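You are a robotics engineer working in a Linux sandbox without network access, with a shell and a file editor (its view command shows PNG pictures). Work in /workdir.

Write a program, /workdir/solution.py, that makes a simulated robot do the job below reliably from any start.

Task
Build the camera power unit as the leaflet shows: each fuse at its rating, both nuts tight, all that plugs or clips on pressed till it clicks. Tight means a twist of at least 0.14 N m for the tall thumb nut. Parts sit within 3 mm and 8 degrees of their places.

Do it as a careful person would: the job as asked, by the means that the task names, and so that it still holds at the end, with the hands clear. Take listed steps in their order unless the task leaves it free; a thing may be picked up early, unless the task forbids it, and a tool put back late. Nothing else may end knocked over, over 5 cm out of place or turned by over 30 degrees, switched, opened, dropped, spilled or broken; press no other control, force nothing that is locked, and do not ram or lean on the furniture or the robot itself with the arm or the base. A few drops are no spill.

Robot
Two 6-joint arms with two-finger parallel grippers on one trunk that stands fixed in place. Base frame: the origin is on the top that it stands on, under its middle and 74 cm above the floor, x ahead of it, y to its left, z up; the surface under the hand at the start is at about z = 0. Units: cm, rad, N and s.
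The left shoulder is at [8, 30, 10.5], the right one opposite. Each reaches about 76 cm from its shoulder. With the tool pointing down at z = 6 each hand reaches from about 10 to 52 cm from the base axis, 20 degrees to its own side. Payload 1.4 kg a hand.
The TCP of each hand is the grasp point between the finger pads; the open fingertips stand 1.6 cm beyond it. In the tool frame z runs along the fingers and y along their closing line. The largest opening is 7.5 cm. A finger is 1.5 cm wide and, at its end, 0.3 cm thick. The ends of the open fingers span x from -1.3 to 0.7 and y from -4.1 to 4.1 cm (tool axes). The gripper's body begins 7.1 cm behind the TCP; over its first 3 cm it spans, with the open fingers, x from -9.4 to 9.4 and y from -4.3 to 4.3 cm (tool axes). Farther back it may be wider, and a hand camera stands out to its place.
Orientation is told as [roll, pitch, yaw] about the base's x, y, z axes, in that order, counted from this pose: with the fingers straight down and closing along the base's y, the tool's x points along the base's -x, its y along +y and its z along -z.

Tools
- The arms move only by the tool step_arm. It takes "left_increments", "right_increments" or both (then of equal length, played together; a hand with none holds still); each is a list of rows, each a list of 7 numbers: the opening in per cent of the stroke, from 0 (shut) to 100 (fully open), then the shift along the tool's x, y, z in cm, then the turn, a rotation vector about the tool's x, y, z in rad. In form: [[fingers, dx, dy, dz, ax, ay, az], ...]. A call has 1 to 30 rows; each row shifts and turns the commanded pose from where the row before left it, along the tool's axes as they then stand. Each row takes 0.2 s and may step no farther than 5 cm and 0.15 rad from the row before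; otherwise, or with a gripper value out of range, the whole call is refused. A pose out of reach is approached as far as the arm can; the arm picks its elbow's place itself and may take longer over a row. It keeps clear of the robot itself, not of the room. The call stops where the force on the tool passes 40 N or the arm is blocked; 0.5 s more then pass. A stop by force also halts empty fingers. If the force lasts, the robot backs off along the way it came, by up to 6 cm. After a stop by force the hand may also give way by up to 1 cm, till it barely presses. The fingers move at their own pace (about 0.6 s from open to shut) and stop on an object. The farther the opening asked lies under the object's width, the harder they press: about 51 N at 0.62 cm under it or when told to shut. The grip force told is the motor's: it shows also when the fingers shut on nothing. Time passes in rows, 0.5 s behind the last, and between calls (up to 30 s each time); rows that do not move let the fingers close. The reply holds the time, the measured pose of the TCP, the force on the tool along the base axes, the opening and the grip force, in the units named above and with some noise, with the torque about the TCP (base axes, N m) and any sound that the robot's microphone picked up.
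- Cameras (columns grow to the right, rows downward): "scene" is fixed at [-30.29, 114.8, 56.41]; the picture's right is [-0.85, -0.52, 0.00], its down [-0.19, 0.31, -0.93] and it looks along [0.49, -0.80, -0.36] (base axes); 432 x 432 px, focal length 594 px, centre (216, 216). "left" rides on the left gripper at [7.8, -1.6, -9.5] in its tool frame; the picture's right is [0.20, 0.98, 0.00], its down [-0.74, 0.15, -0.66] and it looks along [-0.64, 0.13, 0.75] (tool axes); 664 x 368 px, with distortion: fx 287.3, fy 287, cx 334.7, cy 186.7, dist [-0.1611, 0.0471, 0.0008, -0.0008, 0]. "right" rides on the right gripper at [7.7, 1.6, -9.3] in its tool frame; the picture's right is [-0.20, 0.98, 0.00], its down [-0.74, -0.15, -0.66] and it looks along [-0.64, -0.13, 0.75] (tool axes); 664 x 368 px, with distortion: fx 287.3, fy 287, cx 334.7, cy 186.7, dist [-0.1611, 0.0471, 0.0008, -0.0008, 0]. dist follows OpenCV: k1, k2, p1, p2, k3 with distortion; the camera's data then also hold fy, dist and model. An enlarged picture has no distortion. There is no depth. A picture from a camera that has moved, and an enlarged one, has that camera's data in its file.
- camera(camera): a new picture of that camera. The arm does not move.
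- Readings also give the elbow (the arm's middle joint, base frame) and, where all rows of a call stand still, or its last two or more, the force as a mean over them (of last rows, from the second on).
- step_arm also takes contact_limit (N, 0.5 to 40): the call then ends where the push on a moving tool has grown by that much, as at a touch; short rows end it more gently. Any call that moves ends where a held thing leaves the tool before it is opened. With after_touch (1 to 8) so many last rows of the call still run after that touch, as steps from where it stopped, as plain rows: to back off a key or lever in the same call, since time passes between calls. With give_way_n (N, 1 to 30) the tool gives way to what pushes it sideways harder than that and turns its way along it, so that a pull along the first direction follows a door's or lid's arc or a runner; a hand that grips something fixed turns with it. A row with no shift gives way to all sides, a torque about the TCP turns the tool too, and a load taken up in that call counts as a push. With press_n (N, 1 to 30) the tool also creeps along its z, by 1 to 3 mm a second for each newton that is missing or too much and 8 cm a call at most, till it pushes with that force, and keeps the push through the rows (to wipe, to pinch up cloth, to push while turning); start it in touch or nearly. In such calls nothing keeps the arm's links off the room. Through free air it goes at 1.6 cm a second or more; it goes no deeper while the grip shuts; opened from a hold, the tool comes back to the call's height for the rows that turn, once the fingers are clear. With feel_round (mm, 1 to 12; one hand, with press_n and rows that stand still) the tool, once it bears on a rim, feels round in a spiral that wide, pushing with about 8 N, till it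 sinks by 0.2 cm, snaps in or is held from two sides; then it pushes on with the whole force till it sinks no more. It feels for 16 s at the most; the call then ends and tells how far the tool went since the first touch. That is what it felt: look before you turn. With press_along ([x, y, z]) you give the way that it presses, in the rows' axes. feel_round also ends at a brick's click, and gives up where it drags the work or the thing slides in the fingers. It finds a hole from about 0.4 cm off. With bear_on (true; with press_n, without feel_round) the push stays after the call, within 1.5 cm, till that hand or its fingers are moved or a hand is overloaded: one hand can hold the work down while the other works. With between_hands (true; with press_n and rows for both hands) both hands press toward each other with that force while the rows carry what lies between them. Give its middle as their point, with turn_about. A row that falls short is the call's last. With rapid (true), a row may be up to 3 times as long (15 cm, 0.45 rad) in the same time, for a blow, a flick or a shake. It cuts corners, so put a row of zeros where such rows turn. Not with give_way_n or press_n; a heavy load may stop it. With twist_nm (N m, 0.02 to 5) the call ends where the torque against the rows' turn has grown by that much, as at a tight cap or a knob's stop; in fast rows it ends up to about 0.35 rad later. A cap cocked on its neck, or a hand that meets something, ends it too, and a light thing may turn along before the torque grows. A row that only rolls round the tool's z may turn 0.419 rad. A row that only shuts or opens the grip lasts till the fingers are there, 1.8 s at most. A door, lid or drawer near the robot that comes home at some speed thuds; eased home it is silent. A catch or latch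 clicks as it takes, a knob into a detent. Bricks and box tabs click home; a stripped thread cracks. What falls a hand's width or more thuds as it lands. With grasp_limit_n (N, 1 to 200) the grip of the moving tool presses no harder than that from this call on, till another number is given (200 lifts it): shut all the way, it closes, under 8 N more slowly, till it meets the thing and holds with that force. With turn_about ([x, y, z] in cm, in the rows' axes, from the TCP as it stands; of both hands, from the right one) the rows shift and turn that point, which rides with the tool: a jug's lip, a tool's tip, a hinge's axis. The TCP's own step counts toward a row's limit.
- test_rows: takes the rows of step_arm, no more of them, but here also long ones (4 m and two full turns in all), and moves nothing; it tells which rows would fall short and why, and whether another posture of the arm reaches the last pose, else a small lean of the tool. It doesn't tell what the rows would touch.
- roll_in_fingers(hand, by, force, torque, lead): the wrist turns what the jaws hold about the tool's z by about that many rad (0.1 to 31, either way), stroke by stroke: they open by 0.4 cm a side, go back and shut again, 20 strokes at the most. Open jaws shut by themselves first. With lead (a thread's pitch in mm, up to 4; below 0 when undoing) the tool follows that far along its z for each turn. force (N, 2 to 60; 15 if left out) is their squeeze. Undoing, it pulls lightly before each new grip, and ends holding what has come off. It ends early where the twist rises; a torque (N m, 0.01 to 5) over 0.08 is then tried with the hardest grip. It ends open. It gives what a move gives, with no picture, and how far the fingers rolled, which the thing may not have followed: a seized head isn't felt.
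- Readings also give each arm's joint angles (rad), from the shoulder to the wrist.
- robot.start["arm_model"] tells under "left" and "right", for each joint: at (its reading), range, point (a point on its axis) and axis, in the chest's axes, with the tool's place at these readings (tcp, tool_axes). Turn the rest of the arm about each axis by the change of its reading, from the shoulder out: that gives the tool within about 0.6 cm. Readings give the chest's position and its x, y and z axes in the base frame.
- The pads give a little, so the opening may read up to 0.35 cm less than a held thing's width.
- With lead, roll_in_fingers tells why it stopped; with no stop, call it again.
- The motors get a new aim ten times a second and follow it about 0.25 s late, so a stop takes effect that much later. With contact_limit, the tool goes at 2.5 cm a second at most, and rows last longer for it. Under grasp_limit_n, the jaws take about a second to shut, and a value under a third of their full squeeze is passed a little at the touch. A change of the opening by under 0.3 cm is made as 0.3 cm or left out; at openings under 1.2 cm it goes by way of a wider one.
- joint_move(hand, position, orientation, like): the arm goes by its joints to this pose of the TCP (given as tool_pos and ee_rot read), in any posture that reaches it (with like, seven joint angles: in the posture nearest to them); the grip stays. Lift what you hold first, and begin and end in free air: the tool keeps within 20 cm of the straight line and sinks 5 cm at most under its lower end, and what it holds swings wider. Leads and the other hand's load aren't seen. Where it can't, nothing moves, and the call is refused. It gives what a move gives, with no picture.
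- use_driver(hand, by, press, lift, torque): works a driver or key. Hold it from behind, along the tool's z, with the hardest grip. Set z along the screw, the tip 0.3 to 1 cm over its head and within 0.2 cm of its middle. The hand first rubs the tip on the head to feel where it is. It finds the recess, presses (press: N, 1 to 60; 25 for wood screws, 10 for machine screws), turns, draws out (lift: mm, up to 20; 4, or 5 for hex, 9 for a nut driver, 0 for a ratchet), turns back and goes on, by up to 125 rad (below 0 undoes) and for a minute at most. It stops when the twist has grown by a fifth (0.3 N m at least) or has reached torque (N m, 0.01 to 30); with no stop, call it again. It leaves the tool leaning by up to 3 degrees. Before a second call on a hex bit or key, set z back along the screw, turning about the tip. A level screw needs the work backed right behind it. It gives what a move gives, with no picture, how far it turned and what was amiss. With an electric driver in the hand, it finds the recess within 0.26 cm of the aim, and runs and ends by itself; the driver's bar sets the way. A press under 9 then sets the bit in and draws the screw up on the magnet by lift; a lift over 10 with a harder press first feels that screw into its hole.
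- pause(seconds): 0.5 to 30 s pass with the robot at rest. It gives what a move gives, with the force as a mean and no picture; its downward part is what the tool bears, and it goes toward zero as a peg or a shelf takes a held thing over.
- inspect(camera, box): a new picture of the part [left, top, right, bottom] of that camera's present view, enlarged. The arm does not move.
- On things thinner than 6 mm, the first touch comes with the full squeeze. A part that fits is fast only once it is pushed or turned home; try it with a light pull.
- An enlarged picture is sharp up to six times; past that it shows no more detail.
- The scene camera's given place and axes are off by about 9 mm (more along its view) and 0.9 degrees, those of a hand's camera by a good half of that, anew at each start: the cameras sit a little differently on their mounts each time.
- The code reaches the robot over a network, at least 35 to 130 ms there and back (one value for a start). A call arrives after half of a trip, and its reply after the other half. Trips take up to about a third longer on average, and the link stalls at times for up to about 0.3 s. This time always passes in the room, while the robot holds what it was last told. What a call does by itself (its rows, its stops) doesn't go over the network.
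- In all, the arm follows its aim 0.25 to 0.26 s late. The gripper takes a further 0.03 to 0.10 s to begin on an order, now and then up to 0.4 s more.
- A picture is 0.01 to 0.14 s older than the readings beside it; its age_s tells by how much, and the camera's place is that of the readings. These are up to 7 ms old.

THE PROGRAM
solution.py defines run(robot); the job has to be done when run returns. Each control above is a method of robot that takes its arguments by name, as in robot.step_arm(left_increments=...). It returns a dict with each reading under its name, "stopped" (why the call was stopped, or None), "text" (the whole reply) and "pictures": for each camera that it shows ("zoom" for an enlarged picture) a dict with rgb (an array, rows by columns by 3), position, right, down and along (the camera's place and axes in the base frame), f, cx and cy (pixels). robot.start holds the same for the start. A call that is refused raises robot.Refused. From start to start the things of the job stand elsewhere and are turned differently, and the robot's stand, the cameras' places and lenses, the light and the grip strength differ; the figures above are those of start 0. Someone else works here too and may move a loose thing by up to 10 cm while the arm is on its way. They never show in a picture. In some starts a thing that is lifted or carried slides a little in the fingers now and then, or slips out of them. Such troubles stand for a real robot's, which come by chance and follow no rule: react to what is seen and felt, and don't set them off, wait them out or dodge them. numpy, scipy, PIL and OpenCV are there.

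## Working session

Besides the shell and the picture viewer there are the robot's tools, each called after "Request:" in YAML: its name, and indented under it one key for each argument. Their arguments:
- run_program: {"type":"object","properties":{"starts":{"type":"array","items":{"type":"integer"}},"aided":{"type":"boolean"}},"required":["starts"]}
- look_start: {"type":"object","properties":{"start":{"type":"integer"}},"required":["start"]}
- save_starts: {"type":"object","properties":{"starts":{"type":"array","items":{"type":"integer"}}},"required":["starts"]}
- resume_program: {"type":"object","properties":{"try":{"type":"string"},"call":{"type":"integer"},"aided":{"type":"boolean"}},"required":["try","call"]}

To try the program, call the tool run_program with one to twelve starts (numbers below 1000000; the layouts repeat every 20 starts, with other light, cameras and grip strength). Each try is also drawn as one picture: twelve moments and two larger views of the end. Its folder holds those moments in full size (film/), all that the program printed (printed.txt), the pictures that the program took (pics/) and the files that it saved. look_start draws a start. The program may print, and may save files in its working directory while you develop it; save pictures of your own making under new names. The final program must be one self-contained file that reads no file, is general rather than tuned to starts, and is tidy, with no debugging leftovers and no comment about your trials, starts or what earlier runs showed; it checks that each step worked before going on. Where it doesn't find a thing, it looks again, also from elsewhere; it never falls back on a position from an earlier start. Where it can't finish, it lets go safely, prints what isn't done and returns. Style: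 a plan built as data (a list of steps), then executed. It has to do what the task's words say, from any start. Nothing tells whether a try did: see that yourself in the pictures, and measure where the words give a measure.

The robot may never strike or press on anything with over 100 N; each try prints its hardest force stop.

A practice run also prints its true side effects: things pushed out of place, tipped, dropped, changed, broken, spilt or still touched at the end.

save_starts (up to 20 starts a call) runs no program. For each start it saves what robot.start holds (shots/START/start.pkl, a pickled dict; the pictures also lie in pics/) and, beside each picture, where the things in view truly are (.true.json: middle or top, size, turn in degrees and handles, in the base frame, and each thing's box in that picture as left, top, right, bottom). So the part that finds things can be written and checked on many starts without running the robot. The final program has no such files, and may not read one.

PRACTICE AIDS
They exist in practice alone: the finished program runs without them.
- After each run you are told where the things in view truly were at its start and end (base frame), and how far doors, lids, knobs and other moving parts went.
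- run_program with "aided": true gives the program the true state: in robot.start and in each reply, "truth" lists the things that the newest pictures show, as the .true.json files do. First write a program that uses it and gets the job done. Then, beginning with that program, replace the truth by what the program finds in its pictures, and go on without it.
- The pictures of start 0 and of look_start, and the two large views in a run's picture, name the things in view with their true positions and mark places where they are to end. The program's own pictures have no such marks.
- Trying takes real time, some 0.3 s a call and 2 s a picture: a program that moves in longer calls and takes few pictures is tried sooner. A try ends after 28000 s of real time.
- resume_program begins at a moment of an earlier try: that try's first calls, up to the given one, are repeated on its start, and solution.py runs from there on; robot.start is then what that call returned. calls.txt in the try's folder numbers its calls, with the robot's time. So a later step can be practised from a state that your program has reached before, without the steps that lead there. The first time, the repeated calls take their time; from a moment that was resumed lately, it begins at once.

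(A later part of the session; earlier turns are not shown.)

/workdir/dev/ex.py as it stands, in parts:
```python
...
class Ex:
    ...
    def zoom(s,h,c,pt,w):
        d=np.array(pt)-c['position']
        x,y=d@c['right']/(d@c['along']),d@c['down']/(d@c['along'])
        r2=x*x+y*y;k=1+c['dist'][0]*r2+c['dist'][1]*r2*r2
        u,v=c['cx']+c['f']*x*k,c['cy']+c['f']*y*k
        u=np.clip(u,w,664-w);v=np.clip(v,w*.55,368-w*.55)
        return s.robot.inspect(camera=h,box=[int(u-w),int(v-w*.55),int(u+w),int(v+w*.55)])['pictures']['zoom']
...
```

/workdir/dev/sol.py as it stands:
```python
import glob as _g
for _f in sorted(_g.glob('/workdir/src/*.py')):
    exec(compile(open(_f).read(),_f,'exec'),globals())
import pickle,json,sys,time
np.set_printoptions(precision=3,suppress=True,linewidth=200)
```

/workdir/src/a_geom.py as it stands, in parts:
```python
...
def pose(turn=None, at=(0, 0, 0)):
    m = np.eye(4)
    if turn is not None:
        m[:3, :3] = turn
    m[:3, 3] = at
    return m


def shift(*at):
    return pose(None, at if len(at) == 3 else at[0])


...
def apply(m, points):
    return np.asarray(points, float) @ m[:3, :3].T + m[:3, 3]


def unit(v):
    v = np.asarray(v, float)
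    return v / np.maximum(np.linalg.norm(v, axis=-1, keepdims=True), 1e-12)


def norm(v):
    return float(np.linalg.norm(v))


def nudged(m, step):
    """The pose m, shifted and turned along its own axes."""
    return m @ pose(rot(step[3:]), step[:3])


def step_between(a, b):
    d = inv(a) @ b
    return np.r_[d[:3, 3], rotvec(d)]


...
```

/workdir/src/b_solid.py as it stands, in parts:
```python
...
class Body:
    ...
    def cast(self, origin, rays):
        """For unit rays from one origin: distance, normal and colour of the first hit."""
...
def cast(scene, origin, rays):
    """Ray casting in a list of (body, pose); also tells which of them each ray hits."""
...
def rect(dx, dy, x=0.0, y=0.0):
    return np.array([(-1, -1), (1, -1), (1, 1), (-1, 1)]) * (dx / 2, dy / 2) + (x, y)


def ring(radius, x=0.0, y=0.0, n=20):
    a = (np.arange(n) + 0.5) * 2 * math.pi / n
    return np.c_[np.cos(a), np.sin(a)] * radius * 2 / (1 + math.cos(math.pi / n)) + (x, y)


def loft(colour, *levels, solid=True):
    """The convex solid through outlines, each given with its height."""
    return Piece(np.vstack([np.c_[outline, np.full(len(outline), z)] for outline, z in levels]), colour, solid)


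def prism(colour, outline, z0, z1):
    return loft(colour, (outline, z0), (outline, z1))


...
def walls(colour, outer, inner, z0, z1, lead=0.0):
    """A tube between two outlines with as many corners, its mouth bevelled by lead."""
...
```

View /workdir/v/a.png

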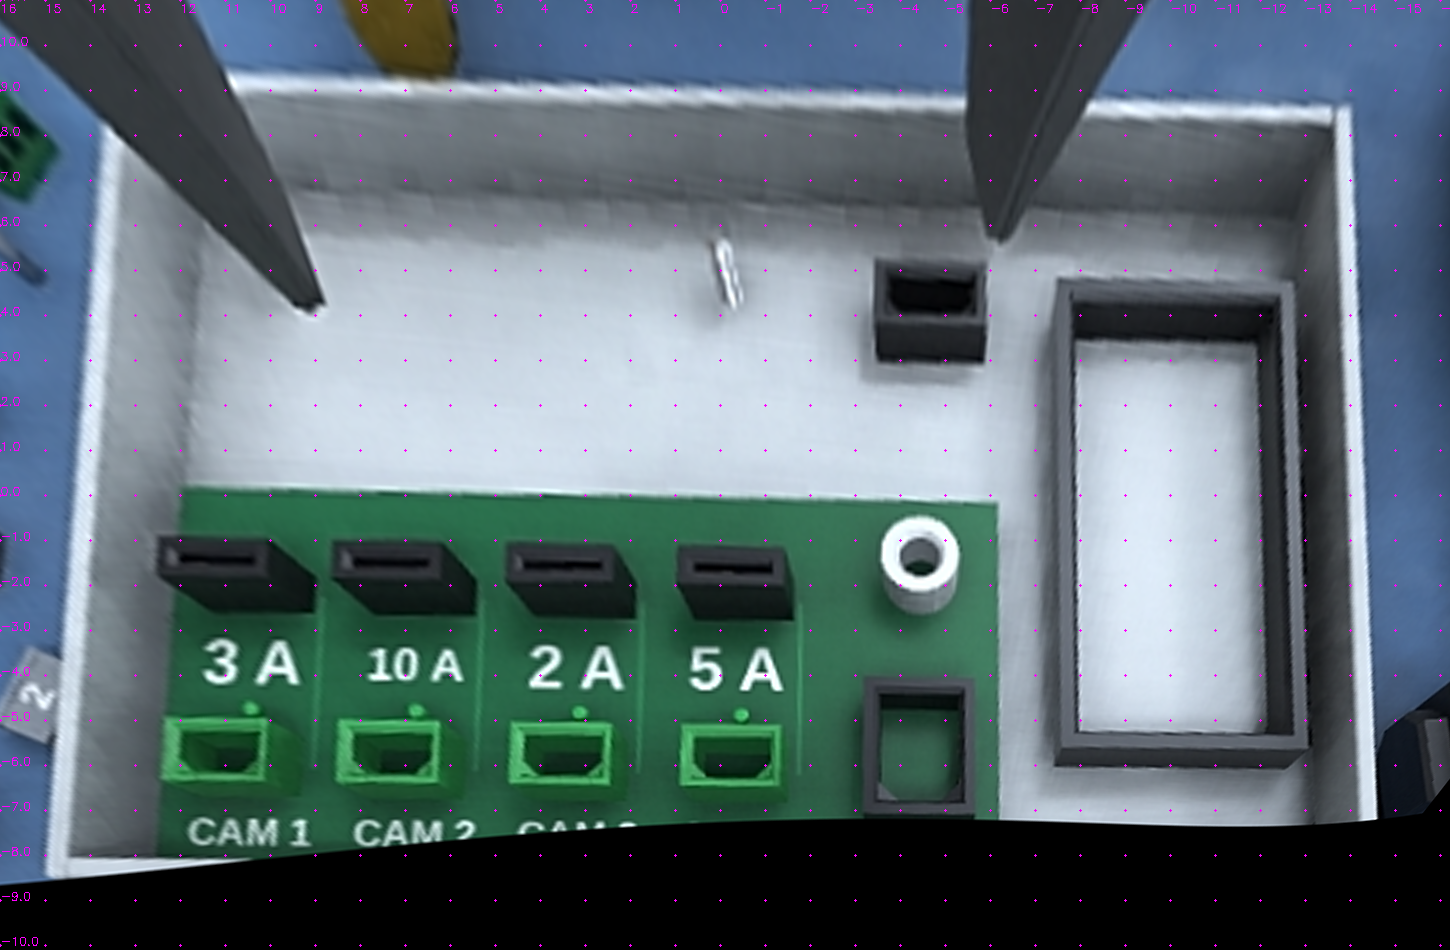

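```bash
cd /workdir; cat > src/d_vision.py <<'EOF'
# ======================================================================== fitting models to pictures


class View:
    """A picture without distortion, and the pose of its camera."""

    def __init__(self, picture, at, balance=(1, 1, 1)):
        rgb = picture["rgb"].astype(np.float32)
        self.f, self.centre = picture["f"], np.array([picture["cx"], picture["cy"]]) - 0.5
        self.size = np.array(rgb.shape[1::-1])
        self.valid = np.ones(rgb.shape[:2], np.uint8)
        if "dist" in picture:
            lens = np.array([[self.f, 0, self.centre[0]], [0, picture["fy"], self.centre[1]], [0, 0, 1]])
            self.size, self.centre = self.size + (200, 110), self.centre + (100, 55)
            ideal = np.array([[self.f, 0, self.centre[0]], [0, self.f, self.centre[1]], [0, 0, 1]])
            maps = cv2.initUndistortRectifyMap(lens, np.array(picture["dist"], float), None, ideal,
                                               tuple(map(int, self.size)), cv2.CV_32FC1)
            rgb = cv2.remap(rgb, *maps, cv2.INTER_CUBIC, borderMode=cv2.BORDER_REPLICATE)
            self.valid = cv2.remap(self.valid, *maps, cv2.INTER_NEAREST)
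        self.rgb, self.at = np.maximum(rgb, 0) * np.float32(balance), at
        self.valid = cv2.erode(self.valid, np.ones((7, 7), np.uint8), borderValue=0)

    @property
    def eye(self):
        return self.at[:3, 3]

    def project(self, points):
        p = apply(inv(self.at), points)
        return p[..., :2] / np.maximum(p[..., 2:], 1e-3) * self.f + self.centre

    def rays(self, pixels):
        p = (np.asarray(pixels, float) - self.centre) / self.f
        return unit(np.concatenate([p, np.ones_like(p[..., :1])], -1)) @ self.at[:3, :3].T

    def on_level(self, pixels, z):
        rays = self.rays(pixels)
        return self.eye + rays * ((z - self.eye[2]) / np.minimum(rays[..., 2:], -1e-3))

    def holds(self, pixels):
        u, v = np.clip(np.rint(pixels), 0, self.size - 1).astype(int).T
        return self.valid[v, u].T > 0

    def colours(self, pixels, blur=0.0):
        image = cv2.GaussianBlur(self.rgb, (0, 0), blur) if blur else self.rgb
        p = np.float32(pixels)
        if p.ndim == 2:
            return self.colours(p[:, None], blur)[:, 0]
        return cv2.remap(image, p[..., 0], p[..., 1], cv2.INTER_LINEAR, borderMode=cv2.BORDER_REPLICATE)


def shaded(colour, normal):
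    return colour * (0.62 + 0.38 * np.clip(normal[:, 2:], -0.5, 1))


def likeness(seen, expected):
    """How well a colour in the picture agrees with the model's, from 0 to 1."""
    a, b = seen.sum(-1, keepdims=True) + 45, expected.sum(-1, keepdims=True) + 45
    hue = (((seen + 15) / a - (expected + 15) / b) ** 2).sum(-1)
    return np.exp(-hue / (2 * 0.11 ** 2) - np.log(a / b)[..., 0] ** 2 / (2 * 0.6 ** 2))


class Edges:
    """Points on the edges of a body that a view should show, with the colours on their two sides."""

    def __init__(self, view, body, at, scene, count):
        eye = apply(inv(at), view.eye)
        facing = body.sides[..., :3] @ eye + body.sides[..., 3] > 0
        sharp = (body.sides[:, 0, :3] * body.sides[:, 1, :3]).sum(1) < 0.85
        edge = np.flatnonzero((facing[:, 0] != facing[:, 1]) | (facing[:, 0] & sharp))
        a, b = body.ends[edge, 0], body.ends[edge, 1]
        length = np.linalg.norm(b - a, axis=1)
        pixel = norm(np.clip(eye, body.low, body.high) - eye) / view.f
        for _ in range(2):
            run = np.cumsum(length)
            marks = np.arange(1.5 * pixel, run[-1], max(3 * pixel, run[-1] / (30 * count)))
            k = np.searchsorted(run, marks)
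            share = 1 - (run[k] - marks) / length[k]
            points = a[k] + (b - a)[k] * share[:, None]
            pixels = view.project(apply(at, points))
            keep = np.flatnonzero(view.holds(pixels))
            if len(keep) == 0:
                break
            length = length * np.isin(np.arange(len(length)), k[keep]) + 1e-9
        keep = keep[::max(1, round(len(keep) / (3 * count)))]
        k, share, points, pixels = k[keep], share[keep], points[keep], pixels[keep]
        along = view.project(apply(at, points + 0.01 * unit(b - a)[k])) - pixels
        across = unit(along) @ [[0, 1], [-1, 0]]
        rays = view.rays(np.vstack([pixels, pixels - 2 * across, pixels + 2 * across]))
        reach, normal, colour, which = (x.reshape(3, len(k), *x.shape[1:])
                                        for x in cast([(body, at), *scene], view.eye, rays))
        distance = np.linalg.norm(points - eye, axis=1)
        reach = np.minimum(reach, 1e3)
        sides = np.stack([shaded(colour[1], normal[1]), shaded(colour[2], normal[2])], 1)
        differ = (np.abs(colour[1] - colour[2]).sum(1) > 20) | ((normal[1] * normal[2]).sum(1) < 0.85)
        covered = ((which[1:] > 0) & (reach[1:] < distance - 0.3)).any(0)
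        keep = (reach[0] > distance - 0.03) & differ & ~covered & (which[1:] == 0).any(0)
        self.view, self.edge, self.share = view, edge[k][keep], share[keep]
        self.points, self.pixels, self.across = points[keep], pixels[keep], across[keep]
        self.sides, self.known = sides[keep], (which[1:] >= 0).T[keep]
        local = inv(view.at) @ at
        p = apply(local, self.points)
        self.gradient = np.c_[self.across, -(self.across * p[:, :2]).sum(1) / p[:, 2]] * view.f / p[:, 2:] @ local[:3, :3]
        self.jacobian = np.c_[self.gradient, np.cross(self.points, self.gradient)]

    def search(self, pace):
        """Rate the places across each edge point, pace pixels apart; gives the ratings and the exact places."""
        steps = np.arange(-SEARCH - 2, SEARCH + 3) * pace
        line = self.pixels[:, None] + steps[:, None] * self.across[:, None]
        along = (self.across @ [[0, 1], [-1, 0]])[:, None] * pace
        seen = self.view.colours(np.vstack([line - along, line, line + along]), 0.5 * pace)
        seen = seen.reshape(3, len(line), len(steps), 3).mean(0)
        slope = np.linalg.norm(seen[:, 2:] - seen[:, :-2], axis=2)
        before, after = seen[:, :-4], seen[:, 4:]
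        low, mid, high = slope[:, :-2], slope[:, 1:-1], slope[:, 2:]
        contrast = mid / (30 + np.linalg.norm(before + after, axis=2) / 2)
        rating = (mid >= low) * (mid > high) * contrast ** 2 / (contrast ** 2 + 0.07 ** 2)
        for side, colour in enumerate((before, after)):
            rating *= np.where(self.known[:, side, None], 0.05 + 0.95 * likeness(colour, self.sides[:, side, None]), 0.8)
        change = self.sides[:, 1] - self.sides[:, 0]
        sure = self.known.all(1) & (np.linalg.norm(change, axis=1) > 0.2 * np.linalg.norm(self.sides, axis=2).max(1))
        agree = (unit(after - before) * unit(change)[:, None]).sum(2)
        rating *= np.where(sure[:, None], np.clip(0.55 + 0.6 * agree, 0.05, 1), 0.8)
        rating *= self.view.holds(line[:, 2:-2])
        exact = np.clip((high - low) / np.maximum(2 * (2 * mid - low - high), 1e-6), -0.5, 0.5)
        return rating, (steps[2:-2] + exact * pace)


SEARCH = 14
RANDOM = np.random.default_rng(1)


class Fit:
    """A pose found in pictures: how well it is supported (0 to 1), by how many points, and its covariance."""

    def __init__(self, at, support=0.0, count=0, spread=None):
        self.at, self.support, self.count, self.spread = at, support, count, spread


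def best_step(jacobian, rating, pace, spread, offset):
    """Search the steps that the spread allows for the one that lays most edge points on edges."""
    thin = slice(None, None, max(1, len(rating) // 200))
    jacobian, rating = jacobian[thin] / pace[thin, None], rating[thin].astype(np.float32)
    mean, cov, information = -offset, spread, np.linalg.inv(spread)
    rows = np.arange(len(rating))[:, None]
    for width in (1.6, 1.3, 1.0, 0.8):
        kernel = np.exp(-np.arange(-4, 5) ** 2 / (2 * width ** 2))
        padded = np.pad(rating, ((0, 0), (5, 5)))
        soft = np.max([np.roll(padded, k - 4, 1) * w for k, w in enumerate(kernel)], 0)
        steps = mean + RANDOM.standard_normal((900, 6)) @ np.linalg.cholesky(cov).T
        steps[0] = mean
        place = np.clip(np.rint(jacobian @ steps.T) + SEARCH + 5, 0, soft.shape[1] - 1).astype(int)
        merit = soft[rows, place].mean(0) - 0.003 * (((steps + offset) @ information) * (steps + offset)).sum(1)
        best = steps[np.argsort(-merit)[:40]]
        mean, cov = best[:4].mean(0), np.cov(best.T) * 0.7 + cov * 0.02
    return mean


def fit(views, body, at, spread, scene=(), count=300):
    """Refine the pose of a body until its edges lie on those in the views; spread is the covariance of at."""
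    first, information, cov, result = at, np.linalg.inv(spread), spread, Fit(at)
    for attempt in range(5):
        groups = [g for g in (Edges(v, body, at, scene, count) for v in views) if len(g.points) > 5]
        if not groups:
            return Fit(first)
        paces = [np.clip(2.5 * np.sqrt(((g.jacobian @ cov) * g.jacobian).sum(1).mean()) / SEARCH, 1, 8) for g in groups]
        rating, place = (np.vstack(x) for x in zip(*(g.search(p) for g, p in zip(groups, paces))))
        jacobian = np.vstack([g.jacobian for g in groups])
        pace = np.concatenate([np.full(len(g.points), p) for g, p in zip(groups, paces)])
        offset = step_between(first, at)
        step = best_step(jacobian, rating, pace, spread, offset) if attempt == 0 else np.zeros(6)
        for width in (2.0, 1.5, 1.2, 0.9, 0.7, 0.6):
            miss = place - (jacobian @ step)[:, None]
            near = rating * np.exp(-miss ** 2 / (2 * (width * pace[:, None]) ** 2))
            total = near.sum(1)
            weight = total / (total + 0.15) / pace ** 2 * min(1, 100 / len(pace))
            normal = (jacobian.T * weight) @ jacobian + information
            pull = jacobian.T @ (weight * (near * miss).sum(1) / (total + 1e-9))
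            step = step + np.linalg.solve(normal, pull - information @ (offset + step))
        at, cov = nudged(at, step), np.linalg.inv(normal) * 9
        support = (rating * np.exp(-miss ** 2 / (2 * pace[:, None] ** 2))).max(1).mean()
        result = Fit(at, support, len(pace), cov / 9)
        if pace.max() == 1 and np.abs(jacobian @ step).mean() < 0.7:
            break
    return result


def spread_of(at, along, about, centre=(0, 0, 0), axes=np.eye(3)):
    """Covariance of a pose that is unsure by so much along the given axes and about a point of the body."""
    turn = at[:3, :3].T @ axes
    m = np.zeros((6, 6))
    m[:3, :3], m[3:, 3:] = turn * along, turn * about
    m[:3, 3:] = np.cross(centre, m[3:, 3:].T).T
    return m @ m.T
EOF
cat > dev/tools.py <<'EOF'
from sol import *
def campose(c):
    u,_,v=np.linalg.svd(np.c_[c['right'],c['down'],c['along']]);return pose(u@v,c['position'])
def draw(view,items,scene=(),scale=1,count=1500):
    im=np.clip(view.rgb,0,255).astype('u1')
    im=cv2.resize(im,None,fx=scale,fy=scale,interpolation=cv2.INTER_CUBIC)
    for i,(body,at) in enumerate(items):
        e=Edges(view,body,at,list(scene)+[x for j,x in enumerate(items) if j!=i],count)
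        for p in (e.pixels+0.5)*scale-0.5:
            u,v=np.rint(p).astype(int)
            if 0<=v<im.shape[0] and 0<=u<im.shape[1]: im[v,u]=(255,0,255)
            if scale>=2: im[v:v+2,u:u+2]=(255,0,255)
    return im[::-1,::-1].copy()
def sheet(ims,out='/workdir/v/a.png',cols=3,labels=None,scale=1):
    if scale!=1: ims=[cv2.resize(i,None,fx=scale,fy=scale,interpolation=cv2.INTER_AREA) for i in ims]
    h=max(i.shape[0] for i in ims);w=max(i.shape[1] for i in ims)
    W=np.zeros((h*((len(ims)+cols-1)//cols),w*cols,3),'u1')
    for j,i in enumerate(ims):
        y,x=j//cols*h,j%cols*w
        W[y:y+i.shape[0],x:x+i.shape[1]]=i
        if labels: cv2.putText(W,str(labels[j]),(x+3,y+14),0,0.45,(255,255,0))
    cv2.imwrite(out,W[...,::-1])
def calibrate(make,P,obs,free=None,iters=4,prior=0.3,count=700,wide=(2.5,1.5,1,0.7),verbose=True):
    """obs: list of dict(view, at, spread, scene). Joint fit of the model's numbers and the poses."""
    P=dict(P);P0=dict(P);free=free or list(P)
    for it in range(iters):
        body=make(P)
        dE=[]
        for k in free:
            b2=make({**P,k:P[k]+1e-3})
            dE.append((np.array([(q.corners[a],q.corners[b]) for p,q in zip(body.pieces,b2.pieces) for a,b,_,_ in p.edges])-body.ends)/1e-3)
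        dE=np.array(dE);G=[]
        for o in obs:
            f=fit([o['view']],body,o['at'],o['spread'],o.get('scene',()));o['at']=f.at;o['support']=f.support
            o['spread']=spread_of(f.at,0.05,0.005,body.middle)
            e=Edges(o['view'],body,f.at,o.get('scene',()),count)
            if len(e.points)<10 or f.support<0.12: continue
            d=dE[:,e.edge];d=d[:,:,0]*(1-e.share[:,None])+d[:,:,1]*e.share[:,None]
            G.append((o,np.c_[(d*e.gradient).sum(2).T,e.jacobian],*e.search(1)))
        n=len(free);x=np.zeros(n+6*len(G));off=np.array([P[k]-P0[k] for k in free])
        for w in (wide if it<iters-1 else (1,0.7,0.6,0.6)):
          for _ in range(2):
            H=np.zeros((len(x),len(x)));g=np.zeros(len(x));H[:n,:n]=np.eye(n)/prior**2;g[:n]=-(off+x[:n])/prior**2;rs=[]
            for i,(o,Jm,rating,place) in enumerate(G):
                ix=np.r_[:n,n+6*i:n+6*i+6]
                miss=place-(Jm@x[ix])[:,None];near=rating*np.exp(-miss**2/2/w**2);t=near.sum(1);wt=t/(t+.15)
                r=(near*miss).sum(1)/(t+1e-9)
                H[np.ix_(ix,ix)]+=(Jm.T*wt)@Jm;g[ix]+=Jm.T@(wt*r);rs.append(np.sqrt((wt*r*r).sum()/wt.sum()))
                H[ix[n:],ix[n:]]+=1
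            x+=np.linalg.solve(H,g)
        for i,k in enumerate(free): P[k]+=x[i]
        for i,(o,*_) in enumerate(G): o['at']=nudged(o['at'],x[n+6*i:n+6*i+6])
        if verbose: print('iter',it,'rms',np.mean(rs).round(3),'support',np.round([o['support'] for o in obs],2))
    sd=np.sqrt(np.diag(np.linalg.inv(H)))[:n]
    if verbose: print('  '.join(f'{k}={P[k]:.3f}({s*1000:.0f})' for k,s in zip(free,sd)))
    return P
EOF
cat > dev/cal_chassis.py <<'EOF'
from tools import *
BLACK=(80,80,85);GREEN=(80,200,100);PCB=(55,125,75);STEEL=(225,225,228);BLUE=(85,120,170);WHITE=(245,245,245)
def make(P):
    class p: pass
    p.__dict__ if 0 else [setattr(p,k,v) for k,v in P.items()]
    L=walls(STEEL,rect(p.cx,p.cy),rect(p.cx-2*p.wt,p.cy-2*p.wt),0.9,3.3)
    L+=[prism(STEEL,rect(p.cx-2*p.wt,p.cy-2*p.wt),0.9,p.floor),prism(PCB,rect(p.px1-p.px0,p.py1-p.py0,(p.px1+p.px0)/2,(p.py1+p.py0)/2),p.pz-0.16,p.pz)]
    for i in range(4):
        L+=walls(BLACK,rect(p.fa,p.fb,p.fx,p.fy-i*p.fd),rect(p.fc,p.fe,p.fx,p.fy-i*p.fd),p.pz,p.fz,p.fl)
        L+=walls(GREEN,rect(p.ta,p.tb,p.tx,p.ty-i*p.fd),rect(p.tc,p.te,p.tx,p.ty-i*p.fd),p.pz,p.tz,p.tl)
    L+=walls(BLACK,rect(p.ra,p.rb,p.rx,p.ry),rect(p.rc,p.re,p.rx,p.ry),p.pz,p.rz,p.rl)
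    L+=walls(BLACK,rect(p.ma,p.mb,p.mx,p.my),rect(p.mc,p.me,p.mx,p.my),p.floor,p.mz,p.ml)
    L+=walls(BLACK,rect(p.ba,p.bb,p.bx,p.by),rect(p.bc,p.be,p.bx,p.by),p.floor,p.bz,p.bl)
    L+=walls(WHITE,ring(p.za,p.zx,p.zy,14),ring(p.zc,p.zx,p.zy,14),p.pz,p.zz,p.zl)
    for y in (p.sy0,p.sy1): L.append(loft((200,200,205),(ring(p.sr,p.sx,y,12),p.floor),(ring(p.sr,p.sx,y,12),p.sz-0.1),(ring(p.sr-0.08,p.sx,y,12),p.sz)))
    return Body(L)
P=dict(cx=17,cy=26,wt=0.3,floor=1.2,px0=-8,px1=0.2,py0=-5.8,py1=12.2,pz=1.6,fa=1.0,fb=2.3,fx=-1.6,fy=10.4,fd=3.6,fc=0.3,fe=1.6,fz=2.7,fl=0.06,
 ta=1.4,tb=2.1,tx=-5.5,ty=10.4,tc=0.9,te=1.6,tz=2.5,tl=0.08,ra=2.9,rb=2.3,rx=-5.3,ry=-4.1,rc=2.3,re=1.7,rz=2.5,rl=0.06,ma=1.3,mb=2.3,mx=4.7,my=-4.3,mc=0.7,me=1.7,mz=2.2,ml=0.06,
 ba=10.6,bb=5.2,bx=-0.2,by=-9.6,bc=9.8,be=4.4,bz=2.1,bl=0.03,za=0.8,zx=-1.4,zy=-4.1,zc=0.4,zz=2.4,zl=0.08,sy0=10.2,sy1=-0.2,sr=0.22,sx=5,sz=2.5)
if __name__=='__main__':
    D=pickle.load(open('/workdir/runs/009_start4/cal.pkl','rb'))
    C=shift(36.5,-2,0);board=(Body([prism(BLUE,rect(27,72,2.5,0),0,0.9)]),C)
    body=make(P);obs=[]
    t=time.time()
    for d in D:
        v=View(d['pics'][0],campose(d['pics'][0]))
        f=fit([v],body,C,spread_of(C,0.6,0.035),[board])
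        print(round(f.support,2),f.count,step_between(C,f.at))
        if f.support>0.2: obs.append(dict(view=View(d['pics'][1],campose(d['pics'][1])),at=f.at,spread=spread_of(f.at,0.2,0.01),scene=[board],d=d))
    print(time.time()-t)
    sheet([draw(o['view'],[(body,o['at'])]) for o in obs[::5]])
    P=calibrate(make,P,obs,iters=6,wide=(5,3,2,1,0.7));body=make(P)
    sheet([draw(o['view'],[(body,o['at'])]) for o in obs[::5]],'/workdir/v/b.png')
    pickle.dump((P,[(o['d']['h'],o['d']['r'],o['view'].at,o['at']) for o in obs]),open('/workdir/dev/chassis.pkl','wb'))
EOF
cd dev; time python3 cal_chassis.py
```

```text
0.26 488 [ 0.493  0.698 -0.967 -0.049  0.033  0.08 ]
0.2 568 [-0.766 -0.325 -0.576  0.     0.078  0.08 ]
0.27 560 [ 0.836  1.044 -0.41  -0.063  0.038  0.077]
0.3 628 [-0.039 -0.782 -0.531 -0.024  0.069  0.094]
0.32 503 [ 0.268 -0.086 -1.216 -0.038  0.04   0.081]
0.3 477 [ 0.123 -0.334 -1.248 -0.046  0.035  0.083]
0.25 557 [-0.768 -0.411 -1.015 -0.006  0.042  0.104]
0.28 445 [ 0.581  0.583 -0.935 -0.049  0.044  0.084]
0.32 585 [ 0.489  0.733 -0.89  -0.069  0.039  0.078]
0.3 459 [ 0.378  0.067 -1.296 -0.041  0.028  0.079]
0.32 514 [ 0.751  1.049 -0.782 -0.07   0.042  0.081]
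0.25 330 [-0.562  0.375 -1.661 -0.031  0.04   0.09 ]
0.29 452 [ 0.253 -0.324 -1.099 -0.043  0.044  0.09 ]
0.28 490 [ 0.056 -0.357 -1.051 -0.019  0.047  0.103]
0.29 638 [-1.036  0.176  0.037  0.008  0.043  0.002]
0.35 514 [-1.353 -0.259 -0.204 -0.016  0.053 -0.002]
0.26 723 [-0.767 -0.527  0.447  0.011  0.058 -0.009]
0.22 662 [-0.464 -0.27   0.946 -0.003  0.061 -0.001]
0.23 679 [-0.799 -0.365  1.32   0.018  0.077 -0.018]
0.31 538 [-0.819 -1.305 -0.496 -0.017  0.051 -0.022]
0.19 725 [-0.439 -0.064  0.472  0.036  0.046 -0.001]
0.25 644 [-0.999 -0.295  0.795  0.007  0.049 -0.015]
0.29 629 [-1.168 -0.041  0.484 -0.012  0.037  0.001]
0.23 623 [-0.422 -0.142  1.194  0.013  0.059 -0.014]
0.28 621 [-0.995 -0.825  0.12   0.003  0.056 -0.013]
0.35 532 [-1.307 -0.218 -0.275 -0.009  0.044  0.004]
0.23 727 [-0.68  -0.324  0.522 -0.012  0.061  0.006]
0.27 707 [-0.981 -0.228  0.606 -0.007  0.059 -0.01 ]
2.024691343307495
iter 0 rms 0.389 support [0.18 0.21 0.22 0.25 0.26 0.25 0.22 0.2  0.22 0.23 0.23 0.29 0.25 0.24 0.21 0.26 0.2  0.19 0.16 0.24 0.18 0.22 0.17 0.21 0.29 0.2  0.24]
iter 1 rms 0.289 support [0.2  0.33 0.37 0.43 0.63 0.31 0.19 0.25 0.57 0.56 0.39 0.   0.41 0.39 0.41 0.47 0.46 0.44 0.4  0.45 0.37 0.49 0.42 0.45 0.46 0.45 0.51]
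iter 2 rms 0.373 support [0.48 0.45 0.41 0.51 0.46 0.45 0.45 0.49 0.42 0.45 0.4  0.   0.48 0.48 0.43 0.53 0.48 0.45 0.4  0.51 0.37 0.52 0.43 0.45 0.54 0.48 0.55]
iter 3 rms 0.278 support [0.19 0.34 0.37 0.43 0.61 0.32 0.19 0.22 0.56 0.55 0.39 0.   0.4  0.37 0.45 0.48 0.48 0.45 0.42 0.46 0.39 0.52 0.44 0.46 0.48 0.45 0.52]
iter 4 rms 0.382 support [0.48 0.46 0.43 0.5  0.47 0.45 0.47 0.49 0.4  0.44 0.46 0.   0.47 0.48 0.43 0.53 0.49 0.45 0.42 0.49 0.4  0.53 0.44 0.45 0.53 0.48 0.54]
iter 5 rms 0.243 support [0.2  0.33 0.37 0.43 0.6  0.32 0.21 0.24 0.57 0.56 0.37 0.   0.4  0.38 0.44 0.47 0.48 0.45 0.41 0.46 0.37 0.52 0.45 0.46 0.47 0.47 0.52]
cx=17.027(86)  cy=26.042(132)  wt=0.371(2)  floor=1.368(16)  px0=-8.057(41)  px1=0.395(5)  py0=-5.505(28)  py1=12.141(62)  pz=2.158(8)  fa=0.811(5)  fb=2.156(11)  fx=-2.009(11)  fy=10.235(52)  fd=3.410(17)  fc=0.380(4)  fe=1.741(10)  fz=3.344(5)  fl=-0.002(2)  ta=1.270(7)  tb=1.993(11)  tx=-5.821(30)  ty=10.235(52)  tc=1.053(6)  te=1.778(10)  tz=3.045(5)  tl=-0.000(2)  ra=2.895(15)  rb=2.299(12)  rx=-5.519(28)  ry=-3.807(20)  rc=2.479(14)  re=1.876(11)  rz=2.937(6)  rl=-0.001(3)  ma=1.485(15)  mb=2.494(17)  mx=5.026(27)  my=-4.004(21)  mc=1.076(16)  me=2.072(19)  mz=2.407(13)  ml=0.213(7)  ba=10.535(55)  bb=5.372(28)  bx=-0.051(5)  by=-9.482(48)  bc=9.814(51)  be=4.614(24)  bz=2.486(7)  bl=0.004(3)  za=0.806(5)  zx=-1.407(9)  zy=-3.808(20)  zc=0.432(4)  zz=2.884(8)  zl=0.009(5)  sy0=10.310(78)  sy1=0.612(41)  sr=0.021(24)  sx=5.400(65)  sz=2.636(115)
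real	0m26.324s
user	0m37.541s
sys	0m0.492s
```

View /workdir/v/b.png

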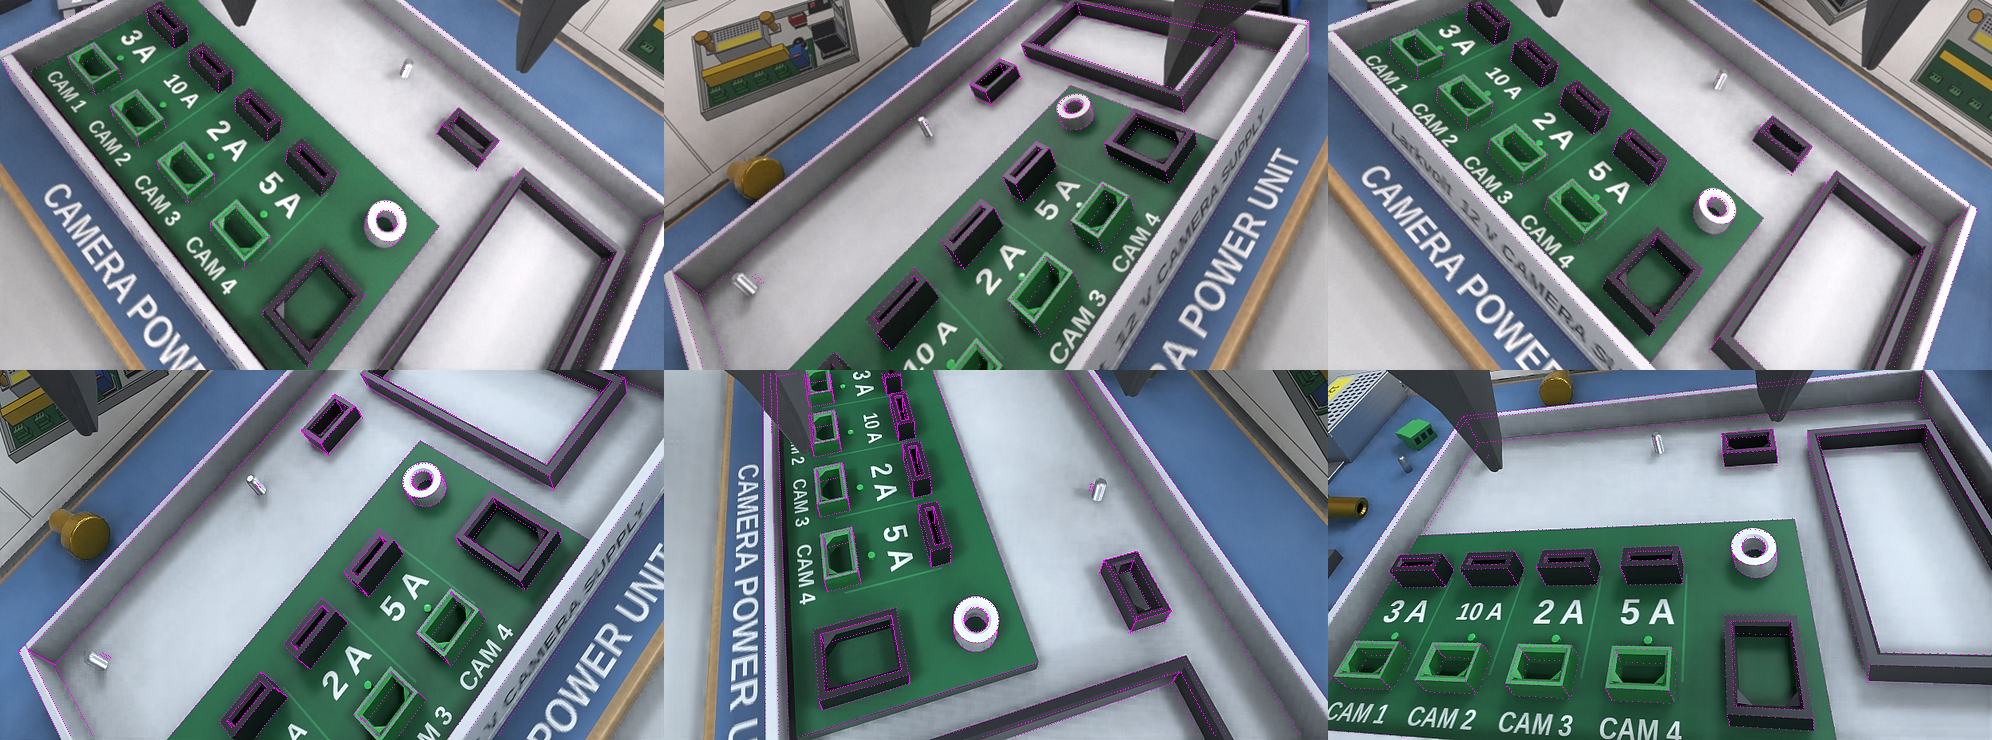

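```bash
cd /workdir/dev; cat >> tools.py <<'EOF'
def loadpic(f):
    c=json.load(open(f[:-4]+'.json'));c['rgb']=cv2.imread(f)[...,::-1].copy();return c
EOF
cat > cal_chassis2.py <<'EOF'
from cal_chassis import *
import glob
P,O=pickle.load(open('chassis.pkl','rb'))
P.update(cx=17,cy=26,fd=3.4,fy=10.2,ty=10.2,fx=-2,tx=-5.8,fl=0.07,fc=0.24,fe=1.6,tl=0.07,tc=0.92,te=1.64,rl=0.07,rc=2.34,re=1.74,ml=0.07,mc=0.84,me=1.84,ma=1.4,mb=2.4,floor=1.3,
  bx=0,by=-9.5,ba=10.65,bb=5.25,bc=9.8,be=4.4,bl=0.07,zl=0.07,zc=0.36,sy0=10.6,sy1=0.6,sr=0.23,sx=4.9,sz=2.6,mz=2.3,bz=2.3)
D=pickle.load(open('/workdir/runs/009_start4/cal.pkl','rb'))
C=shift(36.5,-2,0);board=(Body([prism(BLUE,rect(27,72,2.5,0),0,0.9)]),C)
body=make(P);obs=[]
for d in D:
    v=View(d['pics'][0],campose(d['pics'][0]))
    f=max((fit([v],body,C,spread_of(C,0.6,0.035),[board]) for _ in range(2)),key=lambda f:f.support)
    obs.append(dict(view=View(d['pics'][1],campose(d['pics'][1])),at=f.at,spread=spread_of(f.at,0.1,0.005),scene=[board],d=d,full=v))
n=len(obs)
for fn in sorted(glob.glob('/workdir/runs/006_start4/pics/0[23]*.png'))[1:]:
    c=loadpic(fn);v=View(c,campose(c))
    if 'dist' in c: f=max((fit([v],body,C,spread_of(C,0.6,0.035),[board]) for _ in range(3)),key=lambda f:f.support)
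    elif '020' not in fn: obs.append(dict(view=v,at=f.at,spread=spread_of(f.at,0.05,0.003),scene=[board]))
free=[k for k in P if k not in('fd','fy','fx')]
P=calibrate(make,P,obs,free,iters=5,wide=(5,3,2,1,0.7),prior=0.1,count=1200);body=make(P)
sheet([draw(o['view'],[(body,o['at'])],count=4000) for o in obs[n:]],'/workdir/v/b.png')
R=[]
for o in obs[:n]:
    f=fit([o['full']],body,o['at'],spread_of(o['at'],0.05,0.003),[board],count=1000)
    R.append(step_between(o['at'],f.at))
print(np.mean(R,0),np.std(R,0))
pickle.dump((P,[(o['d']['h'],o['d']['r'],o['view'].at,o['at']) for o in obs[:n]]),open('/workdir/dev/chassis2.pkl','wb'))
EOF
time python3 cal_chassis2.py
```

```text
iter 0 rms 0.361 support [0.4  0.4  0.39 0.41 0.37 0.36 0.39 0.41 0.42 0.36 0.41 0.37 0.38 0.4  0.39 0.43 0.38 0.37 0.37 0.41 0.33 0.34 0.44 0.35 0.35 0.47 0.37 0.43 0.45 0.31 0.23 0.31 0.34 0.28 0.39 0.32 0.28]
iter 1 rms 0.349 support [0.47 0.48 0.43 0.51 0.48 0.46 0.47 0.48 0.48 0.44 0.47 0.44 0.48 0.48 0.45 0.51 0.49 0.45 0.43 0.49 0.39 0.4  0.53 0.44 0.46 0.53 0.47 0.54 0.59 0.53 0.53 0.47 0.5  0.5  0.46 0.42 0.45]
iter 2 rms 0.351 support [0.47 0.47 0.43 0.5  0.47 0.46 0.47 0.49 0.48 0.44 0.46 0.44 0.47 0.48 0.44 0.52 0.49 0.45 0.42 0.51 0.38 0.38 0.54 0.43 0.46 0.53 0.46 0.55 0.62 0.52 0.52 0.46 0.5  0.48 0.45 0.41 0.44]
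iter 3 rms 0.351 support [0.47 0.48 0.42 0.51 0.47 0.46 0.48 0.48 0.48 0.45 0.46 0.44 0.46 0.5  0.45 0.53 0.48 0.44 0.42 0.5  0.39 0.4  0.53 0.43 0.46 0.53 0.47 0.54 0.56 0.52 0.52 0.46 0.5  0.48 0.46 0.42 0.45]
iter 4 rms 0.315 support [0.48 0.47 0.43 0.5  0.47 0.46 0.47 0.48 0.49 0.44 0.46 0.45 0.49 0.49 0.43 0.53 0.5  0.44 0.43 0.49 0.39 0.39 0.52 0.44 0.47 0.54 0.47 0.54 0.59 0.53 0.52 0.47 0.49 0.49 0.46 0.42 0.45]
cx=16.970(3)  cy=25.960(3)  wt=0.374(1)  floor=1.374(2)  px0=-8.016(4)  px1=0.392(1)  py0=-5.493(2)  py1=12.100(2)  pz=2.166(2)  fa=0.807(1)  fb=2.148(1)  fc=0.386(1)  fe=1.731(2)  fz=3.344(2)  fl=-0.001(1)  ta=1.267(1)  tb=1.988(1)  tx=-5.801(1)  ty=10.200(1)  tc=1.047(1)  te=1.768(2)  tz=3.053(2)  tl=-0.001(1)  ra=2.885(2)  rb=2.290(2)  rx=-5.502(1)  ry=-3.799(1)  rc=2.471(2)  re=1.867(2)  rz=2.944(2)  rl=-0.001(1)  ma=1.480(3)  mb=2.489(3)  mx=5.021(3)  my=-3.999(2)  mc=1.062(4)  me=2.072(4)  mz=2.412(3)  ml=-0.002(2)  ba=10.657(3)  bb=5.277(2)  bx=0.034(2)  by=-9.432(2)  bc=9.999(3)  be=4.632(2)  bz=2.510(2)  bl=0.000(1)  za=0.807(1)  zx=-1.406(1)  zy=-3.801(1)  zc=0.434(1)  zz=2.945(2)  zl=0.091(2)  sy0=10.890(9)  sy1=0.716(7)  sr=0.070(4)  sx=5.633(10)  sz=2.130(17)
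[ 0.008 -0.003  0.006  0.    -0.     0.   ] [0.013 0.015 0.01  0.    0.    0.   ]
real	0m25.795s
user	0m42.835s
sys	0m0.430s
```

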